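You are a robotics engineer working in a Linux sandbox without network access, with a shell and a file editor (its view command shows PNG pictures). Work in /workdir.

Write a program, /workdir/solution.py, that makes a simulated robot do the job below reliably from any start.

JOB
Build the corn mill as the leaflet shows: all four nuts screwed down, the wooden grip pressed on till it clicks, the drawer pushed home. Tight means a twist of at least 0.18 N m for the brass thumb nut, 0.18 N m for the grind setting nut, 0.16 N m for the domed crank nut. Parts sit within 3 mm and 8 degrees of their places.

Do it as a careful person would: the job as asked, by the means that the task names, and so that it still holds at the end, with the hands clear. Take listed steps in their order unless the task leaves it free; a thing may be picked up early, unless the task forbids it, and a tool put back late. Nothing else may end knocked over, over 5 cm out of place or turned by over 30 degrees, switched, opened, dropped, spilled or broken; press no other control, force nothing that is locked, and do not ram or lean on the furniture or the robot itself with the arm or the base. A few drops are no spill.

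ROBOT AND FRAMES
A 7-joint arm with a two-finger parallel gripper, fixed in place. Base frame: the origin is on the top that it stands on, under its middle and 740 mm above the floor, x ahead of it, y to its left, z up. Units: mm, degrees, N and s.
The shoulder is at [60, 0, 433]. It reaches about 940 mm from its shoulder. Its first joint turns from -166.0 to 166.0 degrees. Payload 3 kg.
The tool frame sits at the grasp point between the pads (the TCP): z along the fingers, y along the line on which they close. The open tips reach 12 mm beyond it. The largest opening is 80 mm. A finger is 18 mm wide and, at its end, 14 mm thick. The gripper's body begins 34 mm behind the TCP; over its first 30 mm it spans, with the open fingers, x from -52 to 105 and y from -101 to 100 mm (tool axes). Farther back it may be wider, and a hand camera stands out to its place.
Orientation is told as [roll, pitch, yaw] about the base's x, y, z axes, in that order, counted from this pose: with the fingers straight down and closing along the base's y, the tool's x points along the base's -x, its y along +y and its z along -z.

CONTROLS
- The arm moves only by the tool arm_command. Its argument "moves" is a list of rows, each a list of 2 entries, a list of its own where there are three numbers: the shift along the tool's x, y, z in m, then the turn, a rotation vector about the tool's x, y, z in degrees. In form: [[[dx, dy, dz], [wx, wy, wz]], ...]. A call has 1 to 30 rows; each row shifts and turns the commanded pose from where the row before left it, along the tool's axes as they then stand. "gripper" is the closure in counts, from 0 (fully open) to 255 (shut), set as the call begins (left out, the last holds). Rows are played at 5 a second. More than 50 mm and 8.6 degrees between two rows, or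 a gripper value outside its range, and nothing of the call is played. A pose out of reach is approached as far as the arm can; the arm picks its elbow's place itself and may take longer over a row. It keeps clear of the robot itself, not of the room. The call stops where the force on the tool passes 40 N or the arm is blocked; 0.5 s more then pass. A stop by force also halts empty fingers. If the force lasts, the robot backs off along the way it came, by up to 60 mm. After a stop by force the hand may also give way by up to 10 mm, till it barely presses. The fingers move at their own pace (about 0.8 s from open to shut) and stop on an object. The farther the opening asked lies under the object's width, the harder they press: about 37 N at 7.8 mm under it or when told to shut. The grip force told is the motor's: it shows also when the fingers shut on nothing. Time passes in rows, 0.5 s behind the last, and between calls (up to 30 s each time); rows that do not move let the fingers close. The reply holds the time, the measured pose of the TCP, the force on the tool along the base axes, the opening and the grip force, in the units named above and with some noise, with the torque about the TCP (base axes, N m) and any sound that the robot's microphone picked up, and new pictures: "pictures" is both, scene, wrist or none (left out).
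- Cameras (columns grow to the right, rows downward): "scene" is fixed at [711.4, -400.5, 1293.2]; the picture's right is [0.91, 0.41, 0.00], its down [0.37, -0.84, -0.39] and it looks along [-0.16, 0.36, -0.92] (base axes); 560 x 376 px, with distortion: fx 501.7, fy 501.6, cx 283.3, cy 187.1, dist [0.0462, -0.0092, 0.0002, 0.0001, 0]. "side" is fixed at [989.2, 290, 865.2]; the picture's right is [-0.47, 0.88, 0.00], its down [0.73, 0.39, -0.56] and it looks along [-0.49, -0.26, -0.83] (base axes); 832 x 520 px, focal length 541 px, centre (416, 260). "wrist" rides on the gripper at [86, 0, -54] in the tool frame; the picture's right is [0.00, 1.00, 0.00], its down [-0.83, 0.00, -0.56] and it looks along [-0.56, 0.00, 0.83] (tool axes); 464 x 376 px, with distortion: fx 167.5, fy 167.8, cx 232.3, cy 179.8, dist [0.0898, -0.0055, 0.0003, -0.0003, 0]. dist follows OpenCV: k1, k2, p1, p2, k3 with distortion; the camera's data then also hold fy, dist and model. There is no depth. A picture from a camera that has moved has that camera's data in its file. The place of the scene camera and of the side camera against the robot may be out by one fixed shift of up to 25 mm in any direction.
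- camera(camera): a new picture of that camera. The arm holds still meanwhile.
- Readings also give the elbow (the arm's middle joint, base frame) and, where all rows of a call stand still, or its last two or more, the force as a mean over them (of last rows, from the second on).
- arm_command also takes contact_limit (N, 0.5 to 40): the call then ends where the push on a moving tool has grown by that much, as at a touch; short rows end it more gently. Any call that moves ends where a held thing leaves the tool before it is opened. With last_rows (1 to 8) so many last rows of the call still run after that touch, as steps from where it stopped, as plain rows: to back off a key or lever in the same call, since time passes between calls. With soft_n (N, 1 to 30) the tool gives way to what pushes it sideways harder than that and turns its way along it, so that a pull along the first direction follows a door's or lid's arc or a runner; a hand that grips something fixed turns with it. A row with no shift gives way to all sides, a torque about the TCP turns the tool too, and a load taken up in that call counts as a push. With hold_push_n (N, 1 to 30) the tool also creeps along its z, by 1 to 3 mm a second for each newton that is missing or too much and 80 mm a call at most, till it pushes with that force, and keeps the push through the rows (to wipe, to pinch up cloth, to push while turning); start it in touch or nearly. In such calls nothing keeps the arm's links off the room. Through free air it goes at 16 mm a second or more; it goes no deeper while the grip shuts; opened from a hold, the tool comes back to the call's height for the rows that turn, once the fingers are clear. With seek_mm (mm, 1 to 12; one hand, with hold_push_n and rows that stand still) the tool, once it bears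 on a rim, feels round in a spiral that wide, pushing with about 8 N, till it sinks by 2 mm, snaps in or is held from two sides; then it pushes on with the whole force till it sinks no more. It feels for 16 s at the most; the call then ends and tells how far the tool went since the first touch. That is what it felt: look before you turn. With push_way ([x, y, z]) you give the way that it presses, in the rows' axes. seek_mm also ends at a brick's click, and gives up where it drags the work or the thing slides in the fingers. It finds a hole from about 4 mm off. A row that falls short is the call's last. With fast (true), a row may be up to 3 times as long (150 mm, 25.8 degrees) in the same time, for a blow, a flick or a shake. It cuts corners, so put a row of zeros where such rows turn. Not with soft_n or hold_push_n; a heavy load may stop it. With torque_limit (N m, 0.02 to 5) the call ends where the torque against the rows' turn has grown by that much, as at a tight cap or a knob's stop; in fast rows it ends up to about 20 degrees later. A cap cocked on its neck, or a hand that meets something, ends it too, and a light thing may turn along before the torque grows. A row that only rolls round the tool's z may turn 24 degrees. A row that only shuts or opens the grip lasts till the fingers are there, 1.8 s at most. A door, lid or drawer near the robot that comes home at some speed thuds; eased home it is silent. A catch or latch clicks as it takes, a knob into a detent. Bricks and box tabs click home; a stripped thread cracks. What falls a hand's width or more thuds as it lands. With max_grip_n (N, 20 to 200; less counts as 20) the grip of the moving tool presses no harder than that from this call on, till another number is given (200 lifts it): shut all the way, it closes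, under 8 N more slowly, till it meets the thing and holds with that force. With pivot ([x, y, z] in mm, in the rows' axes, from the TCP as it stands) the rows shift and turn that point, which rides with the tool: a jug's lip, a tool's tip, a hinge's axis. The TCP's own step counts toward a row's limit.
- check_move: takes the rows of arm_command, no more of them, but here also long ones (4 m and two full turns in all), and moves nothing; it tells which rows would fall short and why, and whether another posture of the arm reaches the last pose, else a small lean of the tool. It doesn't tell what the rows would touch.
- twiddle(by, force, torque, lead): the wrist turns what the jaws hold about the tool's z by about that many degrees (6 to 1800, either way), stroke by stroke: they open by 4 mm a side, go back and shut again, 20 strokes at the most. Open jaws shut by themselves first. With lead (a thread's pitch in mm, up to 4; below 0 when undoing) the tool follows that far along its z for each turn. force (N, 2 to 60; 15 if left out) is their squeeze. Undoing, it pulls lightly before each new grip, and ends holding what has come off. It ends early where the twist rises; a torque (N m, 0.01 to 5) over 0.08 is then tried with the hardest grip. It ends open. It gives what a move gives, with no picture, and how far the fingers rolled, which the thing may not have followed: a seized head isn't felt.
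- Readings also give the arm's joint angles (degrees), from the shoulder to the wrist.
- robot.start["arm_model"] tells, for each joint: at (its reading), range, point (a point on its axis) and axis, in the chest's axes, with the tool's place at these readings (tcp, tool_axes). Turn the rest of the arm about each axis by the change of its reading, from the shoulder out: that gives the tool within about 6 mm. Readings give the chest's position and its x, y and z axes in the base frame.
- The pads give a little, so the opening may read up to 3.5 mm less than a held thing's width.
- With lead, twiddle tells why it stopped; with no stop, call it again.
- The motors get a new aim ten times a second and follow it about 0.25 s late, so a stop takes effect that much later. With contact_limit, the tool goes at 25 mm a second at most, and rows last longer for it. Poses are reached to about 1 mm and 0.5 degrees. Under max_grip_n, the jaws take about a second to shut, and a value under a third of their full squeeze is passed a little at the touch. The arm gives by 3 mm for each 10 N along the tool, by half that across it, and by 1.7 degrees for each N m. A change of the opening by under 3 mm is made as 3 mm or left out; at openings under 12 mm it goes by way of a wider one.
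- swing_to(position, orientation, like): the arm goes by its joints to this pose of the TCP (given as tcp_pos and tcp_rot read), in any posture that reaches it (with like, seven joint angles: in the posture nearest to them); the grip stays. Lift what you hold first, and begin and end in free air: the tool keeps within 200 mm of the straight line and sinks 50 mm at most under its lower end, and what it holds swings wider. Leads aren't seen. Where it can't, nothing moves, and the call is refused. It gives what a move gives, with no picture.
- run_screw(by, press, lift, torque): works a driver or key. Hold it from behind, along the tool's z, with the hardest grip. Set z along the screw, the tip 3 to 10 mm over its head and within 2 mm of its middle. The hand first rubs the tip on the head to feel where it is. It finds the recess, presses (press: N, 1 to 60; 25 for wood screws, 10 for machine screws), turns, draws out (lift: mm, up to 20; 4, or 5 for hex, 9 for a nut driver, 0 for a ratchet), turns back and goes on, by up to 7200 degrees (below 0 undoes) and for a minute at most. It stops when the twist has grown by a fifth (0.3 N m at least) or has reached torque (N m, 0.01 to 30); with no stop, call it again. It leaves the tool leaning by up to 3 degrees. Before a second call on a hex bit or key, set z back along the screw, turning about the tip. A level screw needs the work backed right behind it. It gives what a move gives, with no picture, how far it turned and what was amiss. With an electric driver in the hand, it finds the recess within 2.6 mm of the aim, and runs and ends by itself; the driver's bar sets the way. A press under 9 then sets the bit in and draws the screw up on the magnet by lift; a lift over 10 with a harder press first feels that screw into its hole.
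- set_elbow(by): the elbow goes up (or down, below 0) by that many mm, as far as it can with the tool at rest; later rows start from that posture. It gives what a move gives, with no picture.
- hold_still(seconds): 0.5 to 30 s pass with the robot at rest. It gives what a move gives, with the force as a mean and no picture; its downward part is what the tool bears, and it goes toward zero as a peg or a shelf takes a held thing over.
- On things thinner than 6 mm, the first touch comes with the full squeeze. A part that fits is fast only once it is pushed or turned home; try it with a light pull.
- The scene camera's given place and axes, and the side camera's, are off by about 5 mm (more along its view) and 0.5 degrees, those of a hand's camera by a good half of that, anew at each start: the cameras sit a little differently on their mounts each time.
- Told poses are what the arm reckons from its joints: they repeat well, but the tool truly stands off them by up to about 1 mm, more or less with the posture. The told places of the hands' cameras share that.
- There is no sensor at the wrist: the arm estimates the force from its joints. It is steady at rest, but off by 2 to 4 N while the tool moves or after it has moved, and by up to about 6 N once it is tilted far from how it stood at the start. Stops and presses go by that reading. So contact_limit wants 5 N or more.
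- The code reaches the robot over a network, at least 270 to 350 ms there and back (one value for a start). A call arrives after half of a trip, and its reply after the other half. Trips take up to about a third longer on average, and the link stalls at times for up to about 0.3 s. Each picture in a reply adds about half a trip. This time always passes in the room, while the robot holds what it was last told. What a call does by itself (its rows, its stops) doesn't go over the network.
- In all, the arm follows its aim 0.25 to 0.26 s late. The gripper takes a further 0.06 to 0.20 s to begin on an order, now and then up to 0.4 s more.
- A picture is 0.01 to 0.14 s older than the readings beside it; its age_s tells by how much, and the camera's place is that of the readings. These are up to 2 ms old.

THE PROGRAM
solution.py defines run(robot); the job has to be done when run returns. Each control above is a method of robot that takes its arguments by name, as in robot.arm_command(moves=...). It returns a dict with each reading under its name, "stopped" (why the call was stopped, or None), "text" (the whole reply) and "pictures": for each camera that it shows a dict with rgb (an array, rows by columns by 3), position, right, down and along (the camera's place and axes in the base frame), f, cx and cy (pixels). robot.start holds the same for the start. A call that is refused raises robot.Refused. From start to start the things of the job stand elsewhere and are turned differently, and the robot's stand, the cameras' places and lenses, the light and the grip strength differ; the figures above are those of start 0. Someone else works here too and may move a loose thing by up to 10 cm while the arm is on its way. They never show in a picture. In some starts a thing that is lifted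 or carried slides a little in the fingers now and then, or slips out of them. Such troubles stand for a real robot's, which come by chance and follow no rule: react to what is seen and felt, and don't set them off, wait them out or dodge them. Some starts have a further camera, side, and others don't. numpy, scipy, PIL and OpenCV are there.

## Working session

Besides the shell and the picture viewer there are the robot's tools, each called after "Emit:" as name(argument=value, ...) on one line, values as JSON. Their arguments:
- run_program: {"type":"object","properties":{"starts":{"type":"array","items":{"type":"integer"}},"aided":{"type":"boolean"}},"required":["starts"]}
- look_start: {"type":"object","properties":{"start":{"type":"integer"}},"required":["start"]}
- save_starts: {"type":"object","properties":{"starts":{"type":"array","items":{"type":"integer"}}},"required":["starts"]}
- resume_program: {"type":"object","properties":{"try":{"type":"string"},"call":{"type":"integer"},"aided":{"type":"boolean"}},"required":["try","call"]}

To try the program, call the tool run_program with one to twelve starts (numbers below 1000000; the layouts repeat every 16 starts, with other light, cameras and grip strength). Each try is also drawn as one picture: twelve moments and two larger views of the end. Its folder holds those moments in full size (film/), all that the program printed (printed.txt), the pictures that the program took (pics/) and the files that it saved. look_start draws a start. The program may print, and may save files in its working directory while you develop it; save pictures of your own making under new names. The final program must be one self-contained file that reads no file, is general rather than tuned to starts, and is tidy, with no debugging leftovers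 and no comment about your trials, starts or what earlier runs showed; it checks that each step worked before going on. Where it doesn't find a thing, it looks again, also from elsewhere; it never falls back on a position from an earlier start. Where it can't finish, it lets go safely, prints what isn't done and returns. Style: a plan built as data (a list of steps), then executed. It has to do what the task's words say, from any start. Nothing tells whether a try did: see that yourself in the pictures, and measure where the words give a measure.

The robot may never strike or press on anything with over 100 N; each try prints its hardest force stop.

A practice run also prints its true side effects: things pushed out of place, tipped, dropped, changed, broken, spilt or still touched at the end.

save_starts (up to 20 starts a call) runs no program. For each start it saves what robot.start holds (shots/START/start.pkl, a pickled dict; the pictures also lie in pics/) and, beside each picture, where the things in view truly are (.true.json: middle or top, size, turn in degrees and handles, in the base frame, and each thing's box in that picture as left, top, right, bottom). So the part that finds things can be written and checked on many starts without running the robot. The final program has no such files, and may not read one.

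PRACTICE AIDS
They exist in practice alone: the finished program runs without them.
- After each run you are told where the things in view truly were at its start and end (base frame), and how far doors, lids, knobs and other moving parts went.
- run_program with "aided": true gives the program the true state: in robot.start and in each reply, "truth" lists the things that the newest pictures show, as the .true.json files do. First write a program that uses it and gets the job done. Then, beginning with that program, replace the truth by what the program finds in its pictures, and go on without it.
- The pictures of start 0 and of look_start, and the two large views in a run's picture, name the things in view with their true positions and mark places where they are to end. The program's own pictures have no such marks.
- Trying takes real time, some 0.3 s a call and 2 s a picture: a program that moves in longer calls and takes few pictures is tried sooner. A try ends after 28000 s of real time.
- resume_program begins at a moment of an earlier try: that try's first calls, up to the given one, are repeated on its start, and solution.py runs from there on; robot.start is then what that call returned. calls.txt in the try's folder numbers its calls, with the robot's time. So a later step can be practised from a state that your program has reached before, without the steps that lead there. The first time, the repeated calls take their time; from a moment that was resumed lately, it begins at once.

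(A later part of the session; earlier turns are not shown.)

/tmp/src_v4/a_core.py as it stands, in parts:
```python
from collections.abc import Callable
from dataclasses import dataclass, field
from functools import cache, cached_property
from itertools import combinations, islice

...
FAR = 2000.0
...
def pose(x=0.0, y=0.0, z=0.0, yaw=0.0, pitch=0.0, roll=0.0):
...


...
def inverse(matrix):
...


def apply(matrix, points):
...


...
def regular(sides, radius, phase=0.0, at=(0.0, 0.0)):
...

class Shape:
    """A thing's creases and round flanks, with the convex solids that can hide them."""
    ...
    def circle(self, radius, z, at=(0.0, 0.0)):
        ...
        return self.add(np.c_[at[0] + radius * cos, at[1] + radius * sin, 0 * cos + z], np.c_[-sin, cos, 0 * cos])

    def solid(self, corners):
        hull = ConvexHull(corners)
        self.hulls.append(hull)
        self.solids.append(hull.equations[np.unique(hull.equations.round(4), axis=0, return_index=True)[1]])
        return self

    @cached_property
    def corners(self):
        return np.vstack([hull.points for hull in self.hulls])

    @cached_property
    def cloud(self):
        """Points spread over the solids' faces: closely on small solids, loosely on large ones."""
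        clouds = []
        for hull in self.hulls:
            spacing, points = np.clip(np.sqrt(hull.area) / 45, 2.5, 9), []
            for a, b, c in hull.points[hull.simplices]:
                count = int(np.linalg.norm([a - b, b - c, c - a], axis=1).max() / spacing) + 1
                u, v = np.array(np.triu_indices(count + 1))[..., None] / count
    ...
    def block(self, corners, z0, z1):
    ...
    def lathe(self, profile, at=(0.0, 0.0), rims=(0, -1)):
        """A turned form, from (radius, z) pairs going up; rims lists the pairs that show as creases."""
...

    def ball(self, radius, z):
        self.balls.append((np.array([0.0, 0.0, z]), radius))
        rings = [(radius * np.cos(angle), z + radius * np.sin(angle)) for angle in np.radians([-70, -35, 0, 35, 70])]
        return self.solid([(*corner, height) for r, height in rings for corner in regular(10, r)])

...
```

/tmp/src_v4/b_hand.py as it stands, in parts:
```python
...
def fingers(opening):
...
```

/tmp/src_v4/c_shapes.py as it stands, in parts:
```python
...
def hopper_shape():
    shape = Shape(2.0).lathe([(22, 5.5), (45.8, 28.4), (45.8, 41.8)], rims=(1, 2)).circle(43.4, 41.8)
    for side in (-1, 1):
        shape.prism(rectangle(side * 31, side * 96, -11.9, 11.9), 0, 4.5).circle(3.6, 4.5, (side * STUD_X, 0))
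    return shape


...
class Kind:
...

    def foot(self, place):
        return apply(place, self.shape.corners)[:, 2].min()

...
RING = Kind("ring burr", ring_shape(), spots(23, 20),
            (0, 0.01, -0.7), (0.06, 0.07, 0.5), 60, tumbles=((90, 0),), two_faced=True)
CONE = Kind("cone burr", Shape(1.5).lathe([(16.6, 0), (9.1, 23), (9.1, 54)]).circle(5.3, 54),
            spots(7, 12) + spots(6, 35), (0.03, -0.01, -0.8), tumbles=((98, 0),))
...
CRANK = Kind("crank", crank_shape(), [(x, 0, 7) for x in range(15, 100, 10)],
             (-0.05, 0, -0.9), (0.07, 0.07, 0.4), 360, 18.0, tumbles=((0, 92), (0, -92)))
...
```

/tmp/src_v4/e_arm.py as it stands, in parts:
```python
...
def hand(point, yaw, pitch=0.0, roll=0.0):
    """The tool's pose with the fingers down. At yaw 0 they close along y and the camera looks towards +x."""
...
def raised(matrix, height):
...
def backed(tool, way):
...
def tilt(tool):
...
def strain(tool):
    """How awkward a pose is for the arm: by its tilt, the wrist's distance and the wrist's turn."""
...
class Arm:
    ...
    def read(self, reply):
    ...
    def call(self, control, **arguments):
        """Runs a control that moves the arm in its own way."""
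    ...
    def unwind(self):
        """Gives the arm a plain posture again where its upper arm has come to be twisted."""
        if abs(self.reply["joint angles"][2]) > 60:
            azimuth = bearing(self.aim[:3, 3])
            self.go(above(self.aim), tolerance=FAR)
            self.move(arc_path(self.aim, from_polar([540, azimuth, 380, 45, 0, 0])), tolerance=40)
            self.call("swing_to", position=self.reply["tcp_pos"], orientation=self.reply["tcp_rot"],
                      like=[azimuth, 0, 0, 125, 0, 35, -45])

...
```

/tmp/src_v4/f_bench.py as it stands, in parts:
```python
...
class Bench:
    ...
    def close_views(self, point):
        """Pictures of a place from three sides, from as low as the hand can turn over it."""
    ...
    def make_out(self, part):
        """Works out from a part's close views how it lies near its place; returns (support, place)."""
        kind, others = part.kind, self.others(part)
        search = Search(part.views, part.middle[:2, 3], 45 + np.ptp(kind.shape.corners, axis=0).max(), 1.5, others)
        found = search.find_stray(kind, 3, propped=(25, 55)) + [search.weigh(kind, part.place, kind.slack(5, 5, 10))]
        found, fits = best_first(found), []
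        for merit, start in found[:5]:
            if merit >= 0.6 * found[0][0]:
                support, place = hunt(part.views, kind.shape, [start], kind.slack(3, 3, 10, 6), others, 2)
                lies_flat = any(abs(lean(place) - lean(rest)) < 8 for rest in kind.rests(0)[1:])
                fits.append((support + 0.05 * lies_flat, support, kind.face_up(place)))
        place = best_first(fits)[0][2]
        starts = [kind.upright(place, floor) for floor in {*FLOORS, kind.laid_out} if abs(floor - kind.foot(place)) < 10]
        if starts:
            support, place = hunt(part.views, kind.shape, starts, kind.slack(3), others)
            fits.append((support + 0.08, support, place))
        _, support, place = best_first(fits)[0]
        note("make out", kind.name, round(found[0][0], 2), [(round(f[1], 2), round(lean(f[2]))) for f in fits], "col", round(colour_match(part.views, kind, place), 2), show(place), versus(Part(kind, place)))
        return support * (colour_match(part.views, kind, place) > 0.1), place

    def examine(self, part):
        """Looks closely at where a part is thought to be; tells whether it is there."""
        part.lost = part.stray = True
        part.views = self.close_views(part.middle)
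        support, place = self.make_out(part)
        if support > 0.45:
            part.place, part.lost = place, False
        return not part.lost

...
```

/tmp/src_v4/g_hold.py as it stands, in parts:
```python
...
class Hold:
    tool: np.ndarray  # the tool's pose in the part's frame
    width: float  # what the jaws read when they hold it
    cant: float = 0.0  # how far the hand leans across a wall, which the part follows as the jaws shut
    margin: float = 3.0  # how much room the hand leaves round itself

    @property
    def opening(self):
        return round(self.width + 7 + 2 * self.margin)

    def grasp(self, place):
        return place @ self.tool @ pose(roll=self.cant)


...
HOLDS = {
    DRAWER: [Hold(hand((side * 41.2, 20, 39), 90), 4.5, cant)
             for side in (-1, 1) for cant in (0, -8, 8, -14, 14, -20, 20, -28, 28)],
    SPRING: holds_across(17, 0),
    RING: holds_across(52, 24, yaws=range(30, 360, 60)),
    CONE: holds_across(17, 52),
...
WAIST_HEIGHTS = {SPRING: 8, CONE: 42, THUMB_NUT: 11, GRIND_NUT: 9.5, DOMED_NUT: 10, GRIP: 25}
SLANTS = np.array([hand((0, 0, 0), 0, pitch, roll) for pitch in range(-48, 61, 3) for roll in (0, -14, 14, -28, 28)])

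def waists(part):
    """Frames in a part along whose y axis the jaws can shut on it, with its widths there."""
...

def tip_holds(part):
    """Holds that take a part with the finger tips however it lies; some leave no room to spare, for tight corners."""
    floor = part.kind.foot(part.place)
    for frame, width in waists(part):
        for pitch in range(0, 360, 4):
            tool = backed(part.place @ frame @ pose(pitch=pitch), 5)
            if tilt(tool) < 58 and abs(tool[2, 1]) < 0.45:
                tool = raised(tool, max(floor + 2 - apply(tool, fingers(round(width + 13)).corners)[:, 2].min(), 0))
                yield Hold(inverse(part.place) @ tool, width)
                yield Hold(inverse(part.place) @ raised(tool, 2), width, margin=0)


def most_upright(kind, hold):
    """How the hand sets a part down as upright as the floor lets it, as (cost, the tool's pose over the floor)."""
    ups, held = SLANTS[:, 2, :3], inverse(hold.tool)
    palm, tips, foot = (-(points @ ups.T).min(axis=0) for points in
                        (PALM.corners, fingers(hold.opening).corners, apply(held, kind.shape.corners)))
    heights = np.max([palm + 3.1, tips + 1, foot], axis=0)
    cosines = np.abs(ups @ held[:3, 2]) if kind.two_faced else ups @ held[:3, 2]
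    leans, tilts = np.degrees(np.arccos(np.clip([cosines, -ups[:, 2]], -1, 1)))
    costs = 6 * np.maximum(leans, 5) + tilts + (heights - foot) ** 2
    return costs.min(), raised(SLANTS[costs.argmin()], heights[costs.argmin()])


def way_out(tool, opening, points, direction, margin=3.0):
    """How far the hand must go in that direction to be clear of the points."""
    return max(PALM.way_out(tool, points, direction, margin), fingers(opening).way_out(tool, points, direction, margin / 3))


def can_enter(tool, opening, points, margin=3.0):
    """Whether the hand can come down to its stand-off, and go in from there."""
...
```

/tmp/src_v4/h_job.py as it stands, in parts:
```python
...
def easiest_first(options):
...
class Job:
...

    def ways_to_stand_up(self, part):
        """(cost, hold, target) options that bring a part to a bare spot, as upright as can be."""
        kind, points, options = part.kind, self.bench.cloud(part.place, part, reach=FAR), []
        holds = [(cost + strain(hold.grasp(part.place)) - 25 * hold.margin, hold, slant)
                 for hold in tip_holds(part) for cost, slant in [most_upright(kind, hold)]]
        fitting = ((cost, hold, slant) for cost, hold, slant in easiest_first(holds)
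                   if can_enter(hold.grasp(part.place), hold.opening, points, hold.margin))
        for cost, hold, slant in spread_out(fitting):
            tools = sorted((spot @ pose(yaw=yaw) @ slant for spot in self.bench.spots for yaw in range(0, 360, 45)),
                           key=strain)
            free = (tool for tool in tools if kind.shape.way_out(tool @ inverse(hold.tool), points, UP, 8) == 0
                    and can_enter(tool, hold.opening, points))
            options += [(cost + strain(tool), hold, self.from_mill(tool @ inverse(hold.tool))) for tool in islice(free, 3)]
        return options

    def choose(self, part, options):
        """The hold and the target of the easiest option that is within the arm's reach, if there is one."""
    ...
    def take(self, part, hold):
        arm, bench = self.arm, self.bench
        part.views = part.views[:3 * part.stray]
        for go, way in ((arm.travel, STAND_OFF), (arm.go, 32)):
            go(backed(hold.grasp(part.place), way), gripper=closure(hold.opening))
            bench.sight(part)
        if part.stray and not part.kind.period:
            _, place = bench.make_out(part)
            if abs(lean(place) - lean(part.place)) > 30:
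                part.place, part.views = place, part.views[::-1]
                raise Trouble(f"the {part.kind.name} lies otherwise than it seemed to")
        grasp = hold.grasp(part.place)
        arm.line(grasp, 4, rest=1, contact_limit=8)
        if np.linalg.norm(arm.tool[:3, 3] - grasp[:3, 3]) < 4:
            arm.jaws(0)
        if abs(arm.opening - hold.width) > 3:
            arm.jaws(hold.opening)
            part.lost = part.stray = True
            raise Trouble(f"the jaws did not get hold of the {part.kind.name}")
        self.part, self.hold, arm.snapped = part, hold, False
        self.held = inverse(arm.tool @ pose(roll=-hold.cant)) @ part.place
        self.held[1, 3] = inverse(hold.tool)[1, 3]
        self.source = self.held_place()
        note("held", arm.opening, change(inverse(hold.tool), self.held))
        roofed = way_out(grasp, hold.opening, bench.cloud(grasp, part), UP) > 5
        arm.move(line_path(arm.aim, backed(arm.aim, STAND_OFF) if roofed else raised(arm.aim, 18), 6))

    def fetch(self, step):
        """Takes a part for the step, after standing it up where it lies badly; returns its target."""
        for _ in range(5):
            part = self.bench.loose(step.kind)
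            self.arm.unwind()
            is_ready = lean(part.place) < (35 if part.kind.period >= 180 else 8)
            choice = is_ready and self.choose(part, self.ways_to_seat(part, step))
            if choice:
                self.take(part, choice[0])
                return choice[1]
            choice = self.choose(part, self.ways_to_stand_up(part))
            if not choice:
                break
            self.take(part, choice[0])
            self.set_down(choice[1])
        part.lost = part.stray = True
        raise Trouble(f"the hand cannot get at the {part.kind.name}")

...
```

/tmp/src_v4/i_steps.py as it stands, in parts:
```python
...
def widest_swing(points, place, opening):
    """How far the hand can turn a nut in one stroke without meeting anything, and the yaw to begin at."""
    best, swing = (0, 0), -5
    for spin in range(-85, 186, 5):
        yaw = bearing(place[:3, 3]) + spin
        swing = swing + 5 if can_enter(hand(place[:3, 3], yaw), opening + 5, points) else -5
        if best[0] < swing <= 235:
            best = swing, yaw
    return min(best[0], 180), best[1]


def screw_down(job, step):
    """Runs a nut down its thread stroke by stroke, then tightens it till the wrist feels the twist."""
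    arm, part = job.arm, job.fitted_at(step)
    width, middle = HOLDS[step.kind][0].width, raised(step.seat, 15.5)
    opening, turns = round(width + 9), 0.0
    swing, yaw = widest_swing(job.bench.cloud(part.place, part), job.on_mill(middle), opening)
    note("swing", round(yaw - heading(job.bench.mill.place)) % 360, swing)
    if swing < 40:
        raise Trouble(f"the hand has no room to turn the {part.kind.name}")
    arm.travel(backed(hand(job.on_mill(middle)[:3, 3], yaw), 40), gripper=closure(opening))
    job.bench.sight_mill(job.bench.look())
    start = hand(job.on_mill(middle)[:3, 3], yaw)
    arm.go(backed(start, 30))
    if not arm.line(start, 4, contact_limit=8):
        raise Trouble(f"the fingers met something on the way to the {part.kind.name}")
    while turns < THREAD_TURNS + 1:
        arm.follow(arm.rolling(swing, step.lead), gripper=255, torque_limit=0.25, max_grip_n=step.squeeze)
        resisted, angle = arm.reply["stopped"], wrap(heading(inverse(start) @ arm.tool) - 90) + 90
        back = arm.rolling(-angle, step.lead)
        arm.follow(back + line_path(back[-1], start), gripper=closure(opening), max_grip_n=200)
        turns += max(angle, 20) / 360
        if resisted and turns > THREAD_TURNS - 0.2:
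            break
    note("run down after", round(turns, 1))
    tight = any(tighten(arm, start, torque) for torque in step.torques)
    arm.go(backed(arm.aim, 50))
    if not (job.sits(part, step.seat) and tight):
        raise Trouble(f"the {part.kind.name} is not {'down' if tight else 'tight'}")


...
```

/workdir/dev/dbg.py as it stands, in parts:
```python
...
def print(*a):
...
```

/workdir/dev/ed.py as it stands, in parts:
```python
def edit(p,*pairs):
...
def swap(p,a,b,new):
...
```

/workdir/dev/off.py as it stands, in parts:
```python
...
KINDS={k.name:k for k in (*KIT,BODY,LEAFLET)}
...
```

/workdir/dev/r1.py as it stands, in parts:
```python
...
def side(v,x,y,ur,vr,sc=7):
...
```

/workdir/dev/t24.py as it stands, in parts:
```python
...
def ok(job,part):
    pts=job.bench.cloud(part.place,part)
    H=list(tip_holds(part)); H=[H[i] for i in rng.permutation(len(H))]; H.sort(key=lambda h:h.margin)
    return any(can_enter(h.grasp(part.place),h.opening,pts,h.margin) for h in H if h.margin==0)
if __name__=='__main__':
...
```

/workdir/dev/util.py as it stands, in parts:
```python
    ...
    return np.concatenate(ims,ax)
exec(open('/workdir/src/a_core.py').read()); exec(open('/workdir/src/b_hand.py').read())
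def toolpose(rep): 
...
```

```bash
cd /workdir && python3 - <<'E'
import sys; sys.path.insert(0,'dev')
from ed import *
edit('src/a_core.py',('''    def ball(self, radius, z):
''','''    def shell(self, profile, wall):
        """A hollow turned form, with a crease at the top of each piece."""
        for (r0, z0), (r1, z1) in zip(profile, profile[1:]):
            self.circle(r1, z1).flanks.append(((0.0, 0.0), r0, z0, r1, z1))
            section = (r0, z0), (r0 - wall, z0), (r1, z1), (r1 - wall, z1)
            for phase in range(0, 360, 30):
                self.solid([(*corner, z) for r, z in section for corner in regular(12, r, phase)[:2]])
        return self

    def ball(self, radius, z):
'''))
edit('src/c_shapes.py',('''    shape = Shape(2.0).lathe([(22, 5.5), (45.8, 28.4), (45.8, 41.8)], rims=(1, 2)).circle(43.4, 41.8)
''','''    shape = Shape(2.0).shell([(22, 5.5), (45.8, 28.4), (45.8, 41.8)], 2.0).circle(43.4, 41.8)
    shape.block(regular(12, 22), 1, 5.5)
'''))
edit('src/e_arm.py',('''            self.call("swing_to",''','''            self.call("set_elbow", by=120)
            self.call("swing_to",'''))
edit('src/f_bench.py',('''        part.views = self.close_views(part.middle)
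''','''        part.views = self.close_views(raised(part.middle, max(part.kind.size / 2 - 25, 0)))
'''),('45 + np.ptp(kind.shape.corners, axis=0).max(), 1.5','45 + kind.size, 1.5'))
edit('src/c_shapes.py',('''    def foot(self, place):''','''    @cached_property
    def size(self):
        return np.ptp(self.shape.corners, axis=0).max()

    def foot(self, place):'''))
edit('src/i_steps.py',('range(-85, 186, 5)','range(-100, 201, 5)'),('swing < 40','swing < 25'))
E
python3 -c "
exec(open('/workdir/dev/off.py').read())
for k in KINDS.values(): print(k.name,len(k.shape.cloud),len(k.shape.solids))"
```

```text
hopper 5518 27
drawer 3812 2
crank 1445 4
cone burr 1037 2
ring burr 1418 1
grind nut 777 2
wooden grip 1027 3
thumb nut 353 2
spring 210 1
domed nut 617 3
body 10017 13
leaflet 4876 1
```

```bash
cd /workdir && python3 - <<'E'
import sys; sys.path.insert(0,'dev')
from ed import *
edit('src/a_core.py',('import dataclass, field','import dataclass, field, replace'),('import combinations, islice','import combinations, islice, product'))
edit('src/g_hold.py',('''round itself

''','''round itself
    give: float = 3.0  # how far the jaws' reading may be off the width

'''))
swap('src/g_hold.py','def tip_holds','def most_upright','')
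edit('src/g_hold.py',('''def way_out(tool, opening''','''def off_floor(tool, width, part):
    """The tool's pose, raised as far as the open fingers need to clear what the part lies on."""
    tips = apply(tool, fingers(round(width + 13)).corners)[:, 2].min()
    return raised(tool, max(part.kind.foot(part.place) + 2 - tips, 0))


def tip_holds(part):
    """(cost, hold, pose over the floor) triples that take a part with the finger tips and stand it up."""
    for (frame, width), pitch in product(waists(part), range(0, 360, 4)):
        tool = backed(part.place @ frame @ pose(pitch=pitch), 5)
        if tilt(tool) < 58 and abs(tool[2, 1]) < 0.45:
            hold = Hold(inverse(part.place) @ off_floor(tool, width, part), width)
            cost, slant = most_upright(part.kind, hold)
            yield cost + strain(tool), hold, slant


def rough_holds(part):
    """Triples like those of tip_holds that only get a part out of a tight corner, as it lies and from any side."""
    points = apply(part.place, part.kind.shape.cloud)
    for centre, yaw, aside in product(apply(part.place, CORES[part.kind]), range(0, 360, 10), (0, -6, 6)):
        frame = pose(*centre, yaw) @ pose(x=aside)
        local = apply(inverse(frame), points)
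        span = local[np.abs(local[:, 0]) < 12, 1]
        width, middle = np.ptp(span), (span.min() + span.max()) / 2
        for pitch in range(-24, 57, 8) if width < HOLDS[part.kind][0].width + 14 else ():
            tool = off_floor(backed(frame @ hand((0, middle, 0), 0, pitch), 7), width, part)
            hold = Hold(inverse(part.place) @ tool, width, margin=0.5, give=width - 5)
            slant = pose(*-centre[:2], -part.kind.foot(part.place)) @ tool
            yield 4 * abs(aside) + 2 * width + strain(tool), hold, slant


def way_out(tool, opening'''),
('''SLANTS =''','''CORES = {kind: [(0, 0, height)] for kind, height in WAIST_HEIGHTS.items()} | {
    RING: [(0, 0, 12)], CONE: [(0, 0, 25), (0, 0, 45)], CRANK: [(x, 0, 5.4) for x in range(0, 105, 26)]}
SLANTS ='''))
swap('src/h_job.py','    def ways_to_stand_up','        for cost, hold, slant in spread_out','''    def ways_to_bare_spot(self, part, holds):
        """(cost, hold, target) options that bring a part to a bare spot by one of the holds."""
        kind, points, options = part.kind, self.bench.cloud(part.place, part, reach=FAR), []
        fitting = ((cost, hold, slant) for cost, hold, slant in easiest_first(holds)
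                   if can_enter(hold.grasp(part.place), hold.opening, points, hold.margin))
''')
edit('src/h_job.py',('''            choice = self.choose(part, self.ways_to_stand_up(part))
''','''            choice = part.kind in CORES and (self.choose(part, self.ways_to_bare_spot(part, tip_holds(part)))
                                             or self.choose(part, self.ways_to_bare_spot(part, rough_holds(part))))
'''),('hold.width) > 3:','hold.width) > hold.give:'),
('self.part, self.hold, arm.snapped = part, hold, False','self.part, self.hold, arm.snapped = part, replace(hold, width=arm.opening), False'))
edit('dev/t24.py',('''    H=list(tip_holds(part)); H=[H[i] for i in rng.permutation(len(H))]; H.sort(key=lambda h:h.margin)
    return any(can_enter(h.grasp(part.place),h.opening,pts,h.margin) for h in H if h.margin==0)''','''    H=list(rough_holds(part)); H=[H[i][1] for i in rng.permutation(len(H))]
    return any(can_enter(h.grasp(part.place),h.opening,pts,h.margin) for h in H)'''))
E
time python3 dev/t24.py "[3,5,7,11,14,17]"
```

```text
spring
0 side ..XX.XX ..XX.XX ..X..XX .....XX 
0 front ....... ....... ....... ....... 
0 back ...XXXX ...XXXX ..XXXXX ..XXXXX 
90 side ..XX.XX ..XX.XX ..X..XX .....XX 
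90 front ....... ....... ....... ....... 
90 back ...XXXX ...XXXX ..XXXXX ..XXXXX 
cone burr
0 side XXXXXXX XXXXXXX XXXXXXX XXXXXXX 
0 front XXXXXXX XXXXXXX XXXXXXX XXXXXXX 
0 back XXXXXXX XXXXXXX XXXXXXX XXXXXXX 
98 side ......X ......X ....X.X ....... 
98 front ...X... ....... ....... ....... 
98 back .X.XXXX ..XXXXX XXXXXXX XXXXXXX 
thumb nut
0 side ..XXXXX ...X.XX .....XX ......X 
0 front ....... ....... ....... ....... 
0 back ..XXXXX ..XXXXX ..XXXXX ..XXXXX 
90 side ..XXXXX ...XXXX .....XX ......X 
90 front ....... ....... ....... ....... 
90 back .XXXXXX ..XXXXX ..XXXXX ..XXXXX 
grind nut
0 side ...X.XX .....XX ......X ....... 
0 front ....... ....... ....... ....... 
0 back ..XXXXX ..XXXXX ..XXXXX .XXXXXX 
90 side .....XX ......X ....... ....... 
90 front ....... ....... ....... ....... 
90 back ..XXXXX ..XXXXX ..XXXXX ..XXXXX 
domed nut
0 side ..XXXXX ...X.XX .....XX ......X 
0 front ....... ....... ....... ....... 
0 back .XXXXXX .XXXXXX ..XXXXX .XXXXXX 
90 side ...XXXX ...X.XX .....XX ......X 
90 front ....... ....... ....... ....... 
90 back .XXXXXX ..XXXXX ..XXXXX .XXXXXX 
wooden grip
0 side .....XX .....XX ....... ....... 
0 front ....... ....... ....... ....... 
0 back .XXXXXX ..XXXXX ..XXXXX ..XXXXX 
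77 side ...XXXX .....XX .....XX ......X 
77 front ....... ....... ....... ....... 
77 back ..XXXXX ..XXXXX ..XXXXX .XXXXXX 
real	8m29.785s
user	14m4.293s
sys	0m0.148s
```

```bash
cd /workdir
python3 dev/mk.py
```

```text
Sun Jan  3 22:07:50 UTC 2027
1842 lines
```

Emit:
run_program(starts=[96,97,98,99,101,103,105,106,107,108,110,111], aided=true)

```text
start 96: the program ran to its end; ended at 1174 s after 512 calls; force stops 0; side effects: none; picture: runs/020_start96/film.png
truly, at the start (base frame, mm): corn mill body middle [528.0, -86.0, 96.0], turned -165.0 degrees; meal drawer middle [835.0, 38.0, 31.0], turned -177.0 degrees; burr spring middle [332.0, -8.0, 16.0], turned -176.0 degrees; ring burr middle [709.0, 55.0, 20.0], turned -177.0 degrees; cone burr middle [341.0, -122.0, 35.0], turned -176.0 degrees; mill hopper middle [787.0, -96.0, 35.0], turned -177.0 degrees; mill crank middle [254.0, 51.0, 32.0], turned -176.0 degrees; brass thumb nut middle [262.0, -13.0, 16.0], turned -176.0 degrees; brass thumb nut middle [193.0, -19.0, 16.0], turned -176.0 degrees; grind setting nut middle [271.0, -118.0, 16.0], turned -176.0 degrees; domed crank nut middle [713.0, -15.0, 19.0], turned -177.0 degrees; wooden crank grip middle [201.0, -123.0, 27.0], turned -176.0 degrees; corn mill leaflet middle [580.0, -315.0, 133.0], turned 180.0 degrees; mill crank board middle [265.0, -48.0, 9.0], turned -176.0 degrees
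truly, at the end (base frame, mm): corn mill body middle [529.0, -86.0, 96.0], turned -166.0 degrees; meal drawer middle [526.0, -70.0, 35.0], turned -166.0 degrees; burr spring middle [531.0, -91.0, 88.0], turned -159.0 degrees; ring burr middle [530.0, -91.0, 92.0], turned -166.0 degrees; cone burr middle [530.0, -91.0, 123.0], turned -167.0 degrees; mill hopper middle [531.0, -90.0, 125.0], turned -166.0 degrees; mill crank middle [543.0, -141.0, 182.0], turned -76.0 degrees; brass thumb nut middle [450.0, -112.0, 117.0], turned 155.0 degrees; brass thumb nut middle [611.0, -70.0, 117.0], turned 159.0 degrees; grind setting nut middle [530.0, -91.0, 157.0], turned 174.0 degrees; domed crank nut middle [530.0, -91.0, 189.0], turned 132.0 degrees; wooden crank grip middle [556.0, -192.0, 197.0], turned -130.0 degrees; corn mill leaflet middle [580.0, -315.0, 133.0], turned 180.0 degrees; mill hopper board middle [784.0, -26.0, 7.0], turned -177.0 degrees

start 97: the program did not end by itself; ended at 36 s after 18 calls; force stops 0; side effects: none; picture: runs/020_start97/film.png
truly, at the start (base frame, mm): corn mill body middle [603.0, -89.0, 96.0], turned -169.0 degrees; meal drawer middle [919.0, 17.0, 31.0], turned -180.0 degrees; burr spring middle [415.0, 3.0, 16.0], turned -179.0 degrees; ring burr middle [794.0, 40.0, 20.0], turned -180.0 degrees; cone burr middle [418.0, -112.0, 35.0], turned -179.0 degrees; mill hopper middle [864.0, -115.0, 35.0], turned -180.0 degrees; mill crank middle [340.0, 66.0, 32.0], turned -179.0 degrees; brass thumb nut middle [345.0, 2.0, 16.0], turned -179.0 degrees; brass thumb nut middle [275.0, 0.0, 16.0], turned -179.0 degrees; grind setting nut middle [348.0, -103.0, 16.0], turned -179.0 degrees;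 domed crank nut middle [794.0, -30.0, 19.0], turned -180.0 degrees; wooden crank grip middle [278.0, -105.0, 27.0], turned -179.0 degrees; mill crank board middle [346.0, -33.0, 9.0], turned -179.0 degrees
truly, at the end (base frame, mm): corn mill body middle [603.0, -89.0, 96.0], turned -169.0 degrees; meal drawer middle [919.0, 17.0, 31.0], turned -180.0 degrees; burr spring middle [415.0, 3.0, 16.0], turned -179.0 degrees; ring burr middle [794.0, 40.0, 20.0], turned -180.0 degrees; cone burr middle [418.0, -112.0, 35.0], turned -179.0 degrees; mill hopper middle [864.0, -115.0, 35.0], turned -180.0 degrees; mill crank middle [340.0, 66.0, 32.0], turned -179.0 degrees; brass thumb nut middle [345.0, 2.0, 16.0], turned -179.0 degrees; brass thumb nut middle [275.0, 0.0, 16.0], turned -179.0 degrees; grind setting nut middle [348.0, -103.0, 16.0], turned -179.0 degrees; domed crank nut middle [794.0, -30.0, 19.0], turned -180.0 degrees; wooden crank grip middle [278.0, -105.0, 27.0], turned -179.0 degrees; mill hopper board middle [864.0, -45.0, 7.0], turned -180.0 degrees; corn mill leaflet middle [567.0, -315.0, 133.0], turned -178.0 degrees; black hose plug middle [1087.0, -140.0, 16.0], turned -125.0 degrees; black hose plug middle [1125.0, -139.0, 16.0], turned -52.0 degrees

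start 98: the program ran to its end; ended at 1281 s after 562 calls; force stops 0; side effects: none; picture: runs/020_start98/film.png
truly, at the start (base frame, mm): corn mill body middle [223.0, -488.0, 96.0], turned 138.0 degrees; meal drawer middle [539.0, -621.0, 31.0], turned 141.0 degrees; burr spring middle [191.0, -274.0, 16.0], turned 133.0 degrees; ring burr middle [457.0, -524.0, 20.0], turned 141.0 degrees; cone burr middle [107.0, -352.0, 35.0], turned 133.0 degrees; mill hopper middle [413.0, -689.0, 35.0], turned 141.0 degrees; mill crank middle [188.0, -175.0, 32.0], turned 133.0 degrees; brass thumb nut middle [143.0, -222.0, 16.0], turned 133.0 degrees; brass thumb nut middle [95.0, -171.0, 16.0], turned 133.0 degrees; grind setting nut middle [66.0, -294.0, 16.0], turned 133.0 degrees; domed crank nut middle [412.0, -579.0, 19.0], turned 141.0 degrees; wooden crank grip middle [19.0, -243.0, 27.0], turned 133.0 degrees; corn mill leaflet middle [88.0, -655.0, 133.0], turned 133.0 degrees; mill crank board middle [118.0, -246.0, 9.0], turned 133.0 degrees; green hose plug middle [-108.0, -176.0, 16.0], turned -123.0 degrees
truly, at the end (base frame, mm): corn mill body middle [224.0, -487.0, 96.0], turned 139.0 degrees; meal drawer middle [235.0, -475.0, 35.0], turned 139.0 degrees; burr spring middle [221.0, -491.0, 88.0], turned 116.0 degrees; ring burr middle [221.0, -491.0, 92.0], turned 79.0 degrees; cone burr middle [221.0, -491.0, 123.0], turned 123.0 degrees; mill hopper middle [220.0, -492.0, 125.0], turned 139.0 degrees; mill crank middle [187.0, -530.0, 182.0], turned -131.0 degrees; brass thumb nut middle [158.0, -436.0, 117.0], turned 91.0 degrees; brass thumb nut middle [283.0, -546.0, 117.0], turned 15.0 degrees; grind setting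 nut middle [220.0, -491.0, 157.0], turned 103.0 degrees; domed crank nut middle [220.0, -491.0, 189.0], turned 60.0 degrees; wooden crank grip middle [152.0, -570.0, 197.0], turned 152.0 degrees; corn mill leaflet middle [88.0, -655.0, 133.0], turned 133.0 degrees

start 99: the program ran to its end; ended at 1107 s after 489 calls; force stops 1, the hardest at 40 N; side effects: none; picture: runs/020_start99/film.png
truly, at the start (base frame, mm): corn mill body middle [211.0, -475.0, 96.0], turned 132.0 degrees; meal drawer middle [547.0, -658.0, 31.0], turned 119.0 degrees; burr spring middle [196.0, -267.0, 16.0], turned 134.0 degrees; ring burr middle [507.0, -537.0, 20.0], turned 119.0 degrees; cone burr middle [113.0, -347.0, 35.0], turned 134.0 degrees; mill hopper middle [405.0, -674.0, 35.0], turned 119.0 degrees; mill crank middle [193.0, -169.0, 32.0], turned 134.0 degrees; brass thumb nut middle [148.0, -217.0, 16.0], turned 134.0 degrees; brass thumb nut middle [100.0, -166.0, 16.0], turned 134.0 degrees; grind setting nut middle [72.0, -289.0, 16.0], turned 134.0 degrees; domed crank nut middle [446.0, -571.0, 19.0], turned 119.0 degrees; wooden crank grip middle [23.0, -238.0, 27.0], turned 134.0 degrees; mill hopper board middle [467.0, -640.0, 7.0], turned 119.0 degrees; mill crank board middle [122.0, -241.0, 9.0], turned 134.0 degrees; corn mill leaflet middle [103.0, -660.0, 133.0], turned 135.0 degrees
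truly, at the end (base frame, mm): corn mill body middle [212.0, -475.0, 96.0], turned 132.0 degrees; meal drawer middle [225.0, -464.0, 35.0], turned 132.0 degrees; burr spring middle [209.0, -478.0, 88.0], turned 139.0 degrees; ring burr middle [208.0, -478.0, 92.0], turned 73.0 degrees; cone burr middle [209.0, -478.0, 123.0], turned 148.0 degrees; mill hopper middle [208.0, -478.0, 125.0], turned 133.0 degrees; mill crank middle [171.0, -513.0, 182.0], turned -138.0 degrees; brass thumb nut middle [153.0, -417.0, 117.0], turned 123.0 degrees; brass thumb nut middle [264.0, -540.0, 117.0], turned -144.0 degrees; grind setting nut middle [208.0, -478.0, 157.0], turned 131.0 degrees; domed crank nut middle [208.0, -478.0, 189.0], turned 61.0 degrees; wooden crank grip middle [131.0, -549.0, 197.0], turned 145.0 degrees; corn mill leaflet middle [103.0, -660.0, 133.0], turned 135.0 degrees

start 101: the program ran to its end; ended at 1225 s after 492 calls; force stops 0; side effects: none; picture: runs/020_start101/film.png
truly, at the start (base frame, mm): corn mill body middle [574.0, -125.0, 96.0], turned -177.0 degrees; meal drawer middle [907.0, 13.0, 31.0], turned -177.0 degrees; burr spring middle [412.0, -17.0, 16.0], turned 180.0 degrees; ring burr middle [781.0, 30.0, 20.0], turned -177.0 degrees; cone burr middle [412.0, -132.0, 35.0], turned 180.0 degrees; mill hopper middle [859.0, -121.0, 35.0], turned -177.0 degrees; mill crank middle [339.0, 49.0, 32.0], turned 180.0 degrees; brass thumb nut middle [342.0, -16.0, 16.0], turned 180.0 degrees; brass thumb nut middle [272.0, -16.0, 16.0], turned 180.0 degrees; grind setting nut middle [342.0, -121.0, 16.0], turned 180.0 degrees; domed crank nut middle [785.0, -40.0, 19.0], turned -177.0 degrees;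 wooden crank grip middle [272.0, -121.0, 27.0], turned 180.0 degrees; corn mill leaflet middle [549.0, -349.0, 133.0], turned 180.0 degrees; mill crank board middle [342.0, -51.0, 9.0], turned 180.0 degrees; green hose middle [119.0, -307.0, 12.0]; green hose plug middle [136.0, -169.0, 16.0], turned -75.0 degrees
truly, at the end (base frame, mm): corn mill body middle [575.0, -123.0, 96.0], turned -176.0 degrees; meal drawer middle [574.0, -107.0, 35.0], turned -176.0 degrees; burr spring middle [576.0, -127.0, 88.0], turned -162.0 degrees; ring burr middle [575.0, -128.0, 92.0], turned 124.0 degrees; cone burr middle [576.0, -128.0, 123.0], turned 180.0 degrees; mill hopper middle [576.0, -127.0, 125.0], turned -176.0 degrees; mill crank middle [579.0, -179.0, 182.0], turned -86.0 degrees; brass thumb nut middle [492.0, -134.0, 117.0], turned 167.0 degrees; brass thumb nut middle [658.0, -122.0, 117.0], turned 167.0 degrees; grind setting nut middle [575.0, -128.0, 157.0], turned 162.0 degrees; domed crank nut middle [575.0, -128.0, 189.0], turned 150.0 degrees; wooden crank grip middle [583.0, -232.0, 197.0], turned -176.0 degrees; corn mill leaflet middle [549.0, -349.0, 133.0], turned 180.0 degrees

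start 103: the program ran to its end; ended at 1737 s after 754 calls; force stops 0; side effects: none; picture: runs/020_start103/film.png
truly, at the start (base frame, mm): corn mill body middle [589.0, -146.0, 96.0], turned -178.0 degrees; meal drawer middle [918.0, -19.0, 31.0], turned 176.0 degrees; burr spring middle [412.0, -26.0, 16.0], turned 179.0 degrees; ring burr middle [795.0, 13.0, 20.0], turned 176.0 degrees; cone burr middle [410.0, -141.0, 35.0], turned 179.0 degrees; mill hopper middle [854.0, -146.0, 35.0], turned 176.0 degrees; mill crank middle [340.0, 41.0, 32.0], turned 179.0 degrees; brass thumb nut middle [342.0, -24.0, 16.0], turned 179.0 degrees; brass thumb nut middle [272.0, -22.0, 16.0], turned 179.0 degrees; grind setting nut middle [340.0, -129.0, 16.0], turned 179.0 degrees; domed crank nut middle [790.0, -57.0, 19.0], turned 176.0 degrees; wooden crank grip middle [270.0, -127.0, 27.0], turned 179.0 degrees; mill crank board middle [342.0, -59.0, 9.0], turned 179.0 degrees; corn mill leaflet middle [631.0, -376.0, 133.0], turned -178.0 degrees; green hose plug middle [131.0, -180.0, 16.0], turned -77.0 degrees
truly, at the end (base frame, mm): corn mill body middle [589.0, -142.0, 96.0], turned -177.0 degrees; meal drawer middle [587.0, -126.0, 35.0], turned -177.0 degrees; burr spring middle [589.0, -148.0, 88.0], turned -169.0 degrees; ring burr middle [589.0, -148.0, 92.0], turned 123.0 degrees; cone burr middle [589.0, -148.0, 123.0], turned 177.0 degrees; mill hopper middle [588.0, -148.0, 125.0], turned -178.0 degrees; mill crank middle [591.0, -199.0, 182.0], turned -88.0 degrees; brass thumb nut middle [506.0, -151.0, 117.0], turned 166.0 degrees; brass thumb nut middle [672.0, -144.0, 117.0], turned 161.0 degrees; grind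 setting nut middle [589.0, -147.0, 157.0], turned 170.0 degrees; domed crank nut middle [589.0, -147.0, 189.0], turned 101.0 degrees; wooden crank grip middle [594.0, -252.0, 197.0], turned -148.0 degrees; corn mill leaflet middle [631.0, -376.0, 133.0], turned -178.0 degrees

start 105: the program ran to its end; ended at 1104 s after 459 calls; force stops 0; side effects: none; picture: runs/020_start105/film.png
truly, at the start (base frame, mm): corn mill body middle [582.0, -116.0, 96.0], turned -171.0 degrees; meal drawer middle [910.0, -29.0, 31.0], turned 176.0 degrees; burr spring middle [411.0, -22.0, 16.0], turned 179.0 degrees; ring burr middle [787.0, 3.0, 20.0], turned 176.0 degrees; cone burr middle [410.0, -137.0, 35.0], turned 179.0 degrees; mill hopper middle [846.0, -157.0, 35.0], turned 176.0 degrees; mill crank middle [339.0, 44.0, 32.0], turned 179.0 degrees; brass thumb nut middle [341.0, -21.0, 16.0], turned 179.0 degrees; brass thumb nut middle [271.0, -20.0, 16.0], turned 179.0 degrees; grind setting nut middle [340.0, -126.0, 16.0], turned 179.0 degrees; domed crank nut middle [782.0, -67.0, 19.0], turned 176.0 degrees; wooden crank grip middle [270.0, -125.0, 27.0], turned 179.0 degrees; mill crank board middle [341.0, -56.0, 9.0], turned 179.0 degrees
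truly, at the end (base frame, mm): corn mill body middle [583.0, -114.0, 96.0], turned -171.0 degrees; meal drawer middle [581.0, -98.0, 35.0], turned -170.0 degrees; burr spring middle [584.0, -118.0, 88.0], turned -142.0 degrees; ring burr middle [584.0, -119.0, 92.0], turned -170.0 degrees; cone burr middle [583.0, -119.0, 123.0], turned -177.0 degrees; mill hopper middle [584.0, -118.0, 125.0], turned -170.0 degrees; mill crank middle [592.0, -169.0, 182.0], turned -81.0 degrees; brass thumb nut middle [502.0, -132.0, 117.0], turned 174.0 degrees; brass thumb nut middle [666.0, -105.0, 117.0], turned 168.0 degrees; grind setting nut middle [584.0, -119.0, 157.0], turned 168.0 degrees; domed crank nut middle [584.0, -119.0, 189.0], turned 102.0 degrees; wooden crank grip middle [601.0, -222.0, 197.0], turned -172.0 degrees; corn mill leaflet middle [556.0, -363.0, 133.0], turned 174.0 degrees; mill hopper board middle [851.0, -87.0, 7.0], turned 176.0 degrees

start 106: the program ran to its end; ended at 342 s after 146 calls; force stops 1, the hardest at 40 N; side effects: none; picture: runs/020_start106/film.png
truly, at the start (base frame, mm): corn mill body middle [266.0, -453.0, 96.0], turned 119.0 degrees; meal drawer middle [580.0, -606.0, 31.0], turned 132.0 degrees; burr spring middle [201.0, -259.0, 16.0], turned 135.0 degrees; ring burr middle [514.0, -497.0, 20.0], turned 132.0 degrees; cone burr middle [120.0, -341.0, 35.0], turned 135.0 degrees; mill hopper middle [446.0, -653.0, 35.0], turned 132.0 degrees; mill crank middle [195.0, -161.0, 32.0], turned 135.0 degrees; brass thumb nut middle [151.0, -210.0, 16.0], turned 135.0 degrees; brass thumb nut middle [102.0, -160.0, 16.0], turned 135.0 degrees; grind setting nut middle [77.0, -284.0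, 16.0], turned 135.0 degrees; domed crank nut middle [462.0, -544.0, 19.0], turned 132.0 degrees; wooden crank grip middle [28.0, -235.0, 27.0], turned 135.0 degrees; mill crank board middle [127.0, -235.0, 9.0], turned 135.0 degrees; corn mill leaflet middle [130.0, -685.0, 133.0], turned 137.0 degrees; green hose plug middle [-110.0, -177.0, 16.0], turned -121.0 degrees
truly, at the end (base frame, mm): corn mill body middle [266.0, -453.0, 96.0], turned 119.0 degrees; meal drawer middle [280.0, -445.0, 35.0], turned 119.0 degrees; burr spring middle [262.0, -455.0, 88.0], turned 135.0 degrees; ring burr middle [261.0, -455.0, 92.0], turned 59.0 degrees; cone burr middle [262.0, -455.0, 123.0], turned 134.0 degrees; mill hopper middle [265.0, -450.0, 136.0], turned 120.0 degrees; mill crank middle [195.0, -161.0, 32.0], turned 135.0 degrees; brass thumb nut middle [151.0, -210.0, 16.0], turned 135.0 degrees; brass thumb nut middle [102.0, -160.0, 16.0], turned 135.0 degrees; grind setting nut middle [77.0, -284.0, 16.0], turned 135.0 degrees; domed crank nut middle [462.0, -544.0, 19.0], turned 132.0 degrees; wooden crank grip middle [28.0, -235.0, 27.0], turned 135.0 degrees; corn mill leaflet middle [130.0, -685.0, 133.0], turned 137.0 degrees; mill hopper board middle [498.0, -606.0, 7.0], turned 132.0 degrees
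! put the hopper on its studs ValueError('min() iterable argument is empty')

start 107: the program ran to its end; ended at 1265 s after 495 calls; force stops 0; side effects: none; picture: runs/020_start107/film.png
truly, at the start (base frame, mm): corn mill body middle [596.0, -126.0, 96.0], turned 177.0 degrees; meal drawer middle [902.0, -5.0, 31.0], turned -180.0 degrees; burr spring middle [402.0, -34.0, 16.0], turned -180.0 degrees; ring burr middle [777.0, 18.0, 20.0], turned -180.0 degrees; cone burr middle [402.0, -149.0, 35.0], turned -180.0 degrees; mill hopper middle [847.0, -137.0, 35.0], turned -180.0 degrees; mill crank middle [328.0, 31.0, 32.0], turned -180.0 degrees; brass thumb nut middle [332.0, -34.0, 16.0], turned -180.0 degrees; brass thumb nut middle [262.0, -35.0, 16.0], turned -180.0 degrees; grind setting nut middle [332.0, -139.0, 16.0], turned -180.0 degrees; domed crank nut middle [777.0, -52.0, 19.0], turned -180.0 degrees; wooden crank grip middle [262.0, -140.0, 27.0], turned -180.0 degrees; corn mill leaflet middle [633.0, -378.0, 133.0], turned -172.0 degrees; green hose middle [107.0, -334.0, 12.0]; green hose plug middle [124.0, -196.0, 16.0], turned -76.0 degrees; mill crank board middle [332.0, -69.0, 9.0], turned -180.0 degrees
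truly, at the end (base frame, mm): corn mill body middle [596.0, -126.0, 96.0], turned 177.0 degrees; meal drawer middle [596.0, -110.0, 35.0], turned 177.0 degrees; burr spring middle [595.0, -130.0, 88.0], turned -174.0 degrees; ring burr middle [596.0, -131.0, 92.0], turned 116.0 degrees; cone burr middle [595.0, -131.0, 123.0], turned 170.0 degrees; mill hopper middle [596.0, -131.0, 125.0], turned 177.0 degrees; mill crank middle [593.0, -182.0, 182.0], turned -93.0 degrees; brass thumb nut middle [513.0, -126.0, 117.0], turned 166.0 degrees; brass thumb nut middle [679.0, -135.0, 117.0], turned 165.0 degrees; grind setting nut middle [596.0, -131.0, 157.0], turned 157.0 degrees; domed crank nut middle [596.0, -131.0, 189.0], turned 107.0 degrees; wooden crank grip middle [591.0, -235.0, 197.0], turned -153.0 degrees; corn mill leaflet middle [633.0, -378.0, 133.0], turned -172.0 degrees

start 108: the program ran to its end; ended at 1303 s after 550 calls; force stops 0; side effects: none; picture: runs/020_start108/film.png
truly, at the start (base frame, mm): corn mill body middle [262.0, -520.0, 96.0], turned 147.0 degrees; meal drawer middle [552.0, -688.0, 31.0], turned 131.0 degrees; burr spring middle [205.0, -327.0, 16.0], turned 132.0 degrees; ring burr middle [488.0, -578.0, 20.0], turned 131.0 degrees; cone burr middle [119.0, -403.0, 35.0], turned 132.0 degrees; mill hopper middle [417.0, -733.0, 35.0], turned 131.0 degrees; mill crank middle [205.0, -229.0, 32.0], turned 132.0 degrees; brass thumb nut middle [158.0, -274.0, 16.0], turned 132.0 degrees; brass thumb nut middle [112.0, -222.0, 16.0], turned 132.0 degrees; grind setting nut middle [80.0, -344.0, 16.0], turned 132.0 degrees; domed crank nut middle [435.0, -624.0, 19.0], turned 131.0 degrees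; wooden crank grip middle [33.0, -292.0, 27.0], turned 132.0 degrees; mill crank board middle [132.0, -298.0, 9.0], turned 132.0 degrees
truly, at the end (base frame, mm): corn mill body middle [262.0, -520.0, 96.0], turned 147.0 degrees; meal drawer middle [272.0, -507.0, 35.0], turned 147.0 degrees; burr spring middle [259.0, -525.0, 88.0], turned 127.0 degrees; ring burr middle [259.0, -524.0, 92.0], turned 148.0 degrees; cone burr middle [259.0, -525.0, 123.0], turned 128.0 degrees; mill hopper middle [260.0, -524.0, 125.0], turned 147.0 degrees; mill crank middle [231.0, -567.0, 182.0], turned -123.0 degrees; brass thumb nut middle [190.0, -479.0, 117.0], turned 114.0 degrees; brass thumb nut middle [329.0, -570.0, 117.0], turned 174.0 degrees; grind setting nut middle [259.0, -524.0, 157.0], turned 120.0 degrees; domed crank nut middle [259.0, -524.0, 189.0], turned 31.0 degrees; wooden crank grip middle [202.0, -612.0, 197.0], turned 160.0 degrees; corn mill leaflet middle [112.0, -713.0, 133.0], turned 127.0 degrees; mill hopper board middle [470.0, -687.0, 7.0], turned 131.0 degrees

start 110: the program ran to its end; ended at 581 s after 258 calls; force stops 0; side effects: none; picture: runs/020_start110/film.png
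truly, at the start (base frame, mm): corn mill body middle [555.0, -104.0, 96.0], turned 180.0 degrees; meal drawer middle [883.0, 20.0, 31.0], turned -180.0 degrees; burr spring middle [374.0, -27.0, 16.0], turned -175.0 degrees; ring burr middle [758.0, 43.0, 20.0], turned -180.0 degrees; cone burr middle [384.0, -142.0, 35.0], turned -175.0 degrees; mill hopper middle [828.0, -112.0, 35.0], turned -180.0 degrees; mill crank middle [296.0, 32.0, 32.0], turned -175.0 degrees; brass thumb nut middle [305.0, -33.0, 16.0], turned -175.0 degrees; brass thumb nut middle [235.0, -38.0, 16.0], turned -175.0 degrees; grind setting nut middle [313.0, -137.0, 16.0], turned -175.0 degrees; domed crank nut middle [758.0, -27.0, 19.0], turned -180.0 degrees; wooden crank grip middle [243.0, -143.0, 27.0], turned -175.0 degrees
truly, at the end (base frame, mm): corn mill body middle [555.0, -104.0, 96.0], turned 180.0 degrees; meal drawer middle [556.0, -88.0, 35.0], turned 180.0 degrees; burr spring middle [555.0, -108.0, 88.0], turned -174.0 degrees; ring burr middle [554.0, -109.0, 92.0], turned 120.0 degrees; cone burr middle [554.0, -109.0, 123.0], turned -176.0 degrees; mill hopper middle [555.0, -109.0, 125.0], turned -180.0 degrees; mill crank middle [296.0, 32.0, 32.0], turned -175.0 degrees; brass thumb nut middle [472.0, -109.0, 117.0], turned 170.0 degrees; brass thumb nut middle [235.0, -38.0, 16.0], turned -175.0 degrees; grind setting nut middle [313.0, -137.0, 16.0], turned -175.0 degrees; domed crank nut middle [758.0, -27.0, 19.0], turned -180.0 degrees; wooden crank grip middle [243.0, -143.0, 27.0], turned -175.0 degrees; mill crank board middle [307.0, -67.0, 9.0], turned -175.0 degrees; corn mill leaflet middle [559.0, -334.0, 133.0], turned -176.0 degrees; green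 hose plug middle [110.0, -210.0, 16.0], turned -71.0 degrees; green hose plug middle [72.0, -213.0, 16.0], turned -95.0 degrees
Not done: set the second thumb nut on its stud; sc

start 111: the program ran to its end; ended at 1180 s after 491 calls; force stops 0; side effects: none; picture: runs/020_start111/film.png
truly, at the start (base frame, mm): corn mill body middle [574.0, -208.0, 96.0], turned -175.0 degrees; meal drawer middle [896.0, -93.0, 31.0], turned 177.0 degrees; burr spring middle [395.0, -69.0, 16.0], turned 176.0 degrees; ring burr middle [772.0, -63.0, 20.0], turned 177.0 degrees; cone burr middle [387.0, -184.0, 35.0], turned 176.0 degrees; mill hopper middle [834.0, -221.0, 35.0], turned 177.0 degrees; mill crank middle [326.0, 0.0, 32.0], turned 176.0 degrees; brass thumb nut middle [325.0, -65.0, 16.0], turned 176.0 degrees; brass thumb nut middle [255.0, -60.0, 16.0], turned 176.0 degrees; grind setting nut middle [318.0, -170.0, 16.0], turned 176.0 degrees; domed crank nut middle [768.0, -133.0, 19.0], turned 177.0 degrees; wooden crank grip middle [248.0, -165.0, 27.0], turned 176.0 degrees; green hose middle [80.0, -348.0, 12.0]; green hose plug middle [107.0, -211.0, 16.0], turned -80.0 degrees; green hose plug middle [69.0, -209.0, 16.0], turned -104.0 degrees; red hose middle [1.0, -343.0, 12.0]
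truly, at the end (base frame, mm): corn mill body middle [574.0, -207.0, 96.0], turned -175.0 degrees; meal drawer middle [572.0, -191.0, 35.0], turned -175.0 degrees; burr spring middle [574.0, -212.0, 88.0], turned -178.0 degrees; ring burr middle [574.0, -212.0, 92.0], turned 125.0 degrees; cone burr middle [574.0, -212.0, 123.0], turned -179.0 degrees; mill hopper middle [575.0, -211.0, 125.0], turned -175.0 degrees; mill crank middle [580.0, -263.0, 182.0], turned -84.0 degrees; brass thumb nut middle [492.0, -220.0, 117.0], turned 137.0 degrees; brass thumb nut middle [657.0, -204.0, 117.0], turned 154.0 degrees; grind setting nut middle [574.0, -212.0, 157.0], turned -158.0 degrees; domed crank nut middle [574.0, -212.0, 189.0], turned 115.0 degrees; wooden crank grip middle [585.0, -316.0, 197.0], turned -180.0 degrees; corn mill leaflet middle [547.0, -421.0, 133.0], turned 179.0 degrees
```

```bash
cd /workdir; ls -la runs/020_start97; cat runs/020_start97/printed.txt; tail -n 5 runs/020_start97/calls.txt | cut -c1-300; for r in runs/020*; do echo "$r $(grep -h '^== ' $r/log.txt | sed -n '2p;$p' | tr '\n' ' ')"; grep -h -E "^PRINT|has left|leaves|left the" $r/log.txt | cut -c1-150 | uniq -c; done
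```

```text
total 1172
drwxr-xr-x  4 agent agent    4096 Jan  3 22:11 .
drwxr-xr-x 85 agent agent    4096 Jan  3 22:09 ..
-rw-r--r--  1 agent agent     338 Jan  1  1970 calls.txt
drwxr-xr-x  2 agent agent    4096 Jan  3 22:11 film
-rw-r--r--  1 agent agent 1082869 Jan  1  1970 film.png
drwxr-xr-x  2 agent agent    4096 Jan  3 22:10 pics
-rw-r--r--  1 agent agent       0 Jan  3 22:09 printed.txt
-rw-r--r--  1 agent agent   91296 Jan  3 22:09 solution.py
14 26.6 s camera
15 32.7 s arm_command
16 33.1 s camera
17 35.1 s arm_command
18 35.5 s camera
runs/020_start101 == 1 slide the drawer in cpu20 == 18 press the grip on cpu98 
      1 PRINT put the cone burr on the spindle: the cone burr is no longer where it was
runs/020_start103 == 1 slide the drawer in cpu17 == 18 press the grip on cpu109 
      1 PRINT slide the drawer in: the drawer does not go in
      1 PRINT screw the grind nut down: the grind nut is not down
runs/020_start105 == 1 slide the drawer in cpu17 == 18 press the grip on cpu73 
runs/020_start106 == 1 slide the drawer in cpu18 == 6 put the hopper on its studs cpu38 
      1 PRINT put the hopper on its studs: the arm did not get there (stopped in row 18: the force on the tool passed its limit at 40 N (the readings are from
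runs/020_start107 == 1 slide the drawer in cpu17 == 18 press the grip on cpu95 
      1 PRINT put the ring burr in its socket: the ring burr is no longer where it was
runs/020_start108 == 1 slide the drawer in cpu23 == 18 press the grip on cpu110 
      1 PRINT set the second thumb nut on its stud: the jaws did not get hold of the thumb nut
runs/020_start110 == 1 slide the drawer in cpu17 == 9 set the second thumb nut on its stud cpu47 
      2 PRINT set the second thumb nut on its stud: the thumb nut did not get there
      3 PRINT free the hand: the arm did not get there (out of reach)
      1 PRINT Not done: set the second thumb nut on its stud; screw the second thumb nut down; set the grind nut on the spindle; screw the grind nut down; put
runs/020_start111 == 1 slide the drawer in cpu17 == 18 press the grip on cpu76 
runs/020_start96 == 1 slide the drawer in cpu20 == 18 press the grip on cpu74 
runs/020_start97 
runs/020_start98 == 1 slide the drawer in cpu17 == 18 press the grip on cpu120 
      1 PRINT set the first thumb nut on its stud: the thumb nut is no longer where it was
      1 PRINT set the first thumb nut on its stud: the thumb nut did not get there
runs/020_start99 == 1 slide the drawer in cpu17 == 18 press the grip on cpu75 grep: runs/020_start97/log.txt: No such file or directory
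grep: runs/020_start97/log.txt: No such file or directory
```

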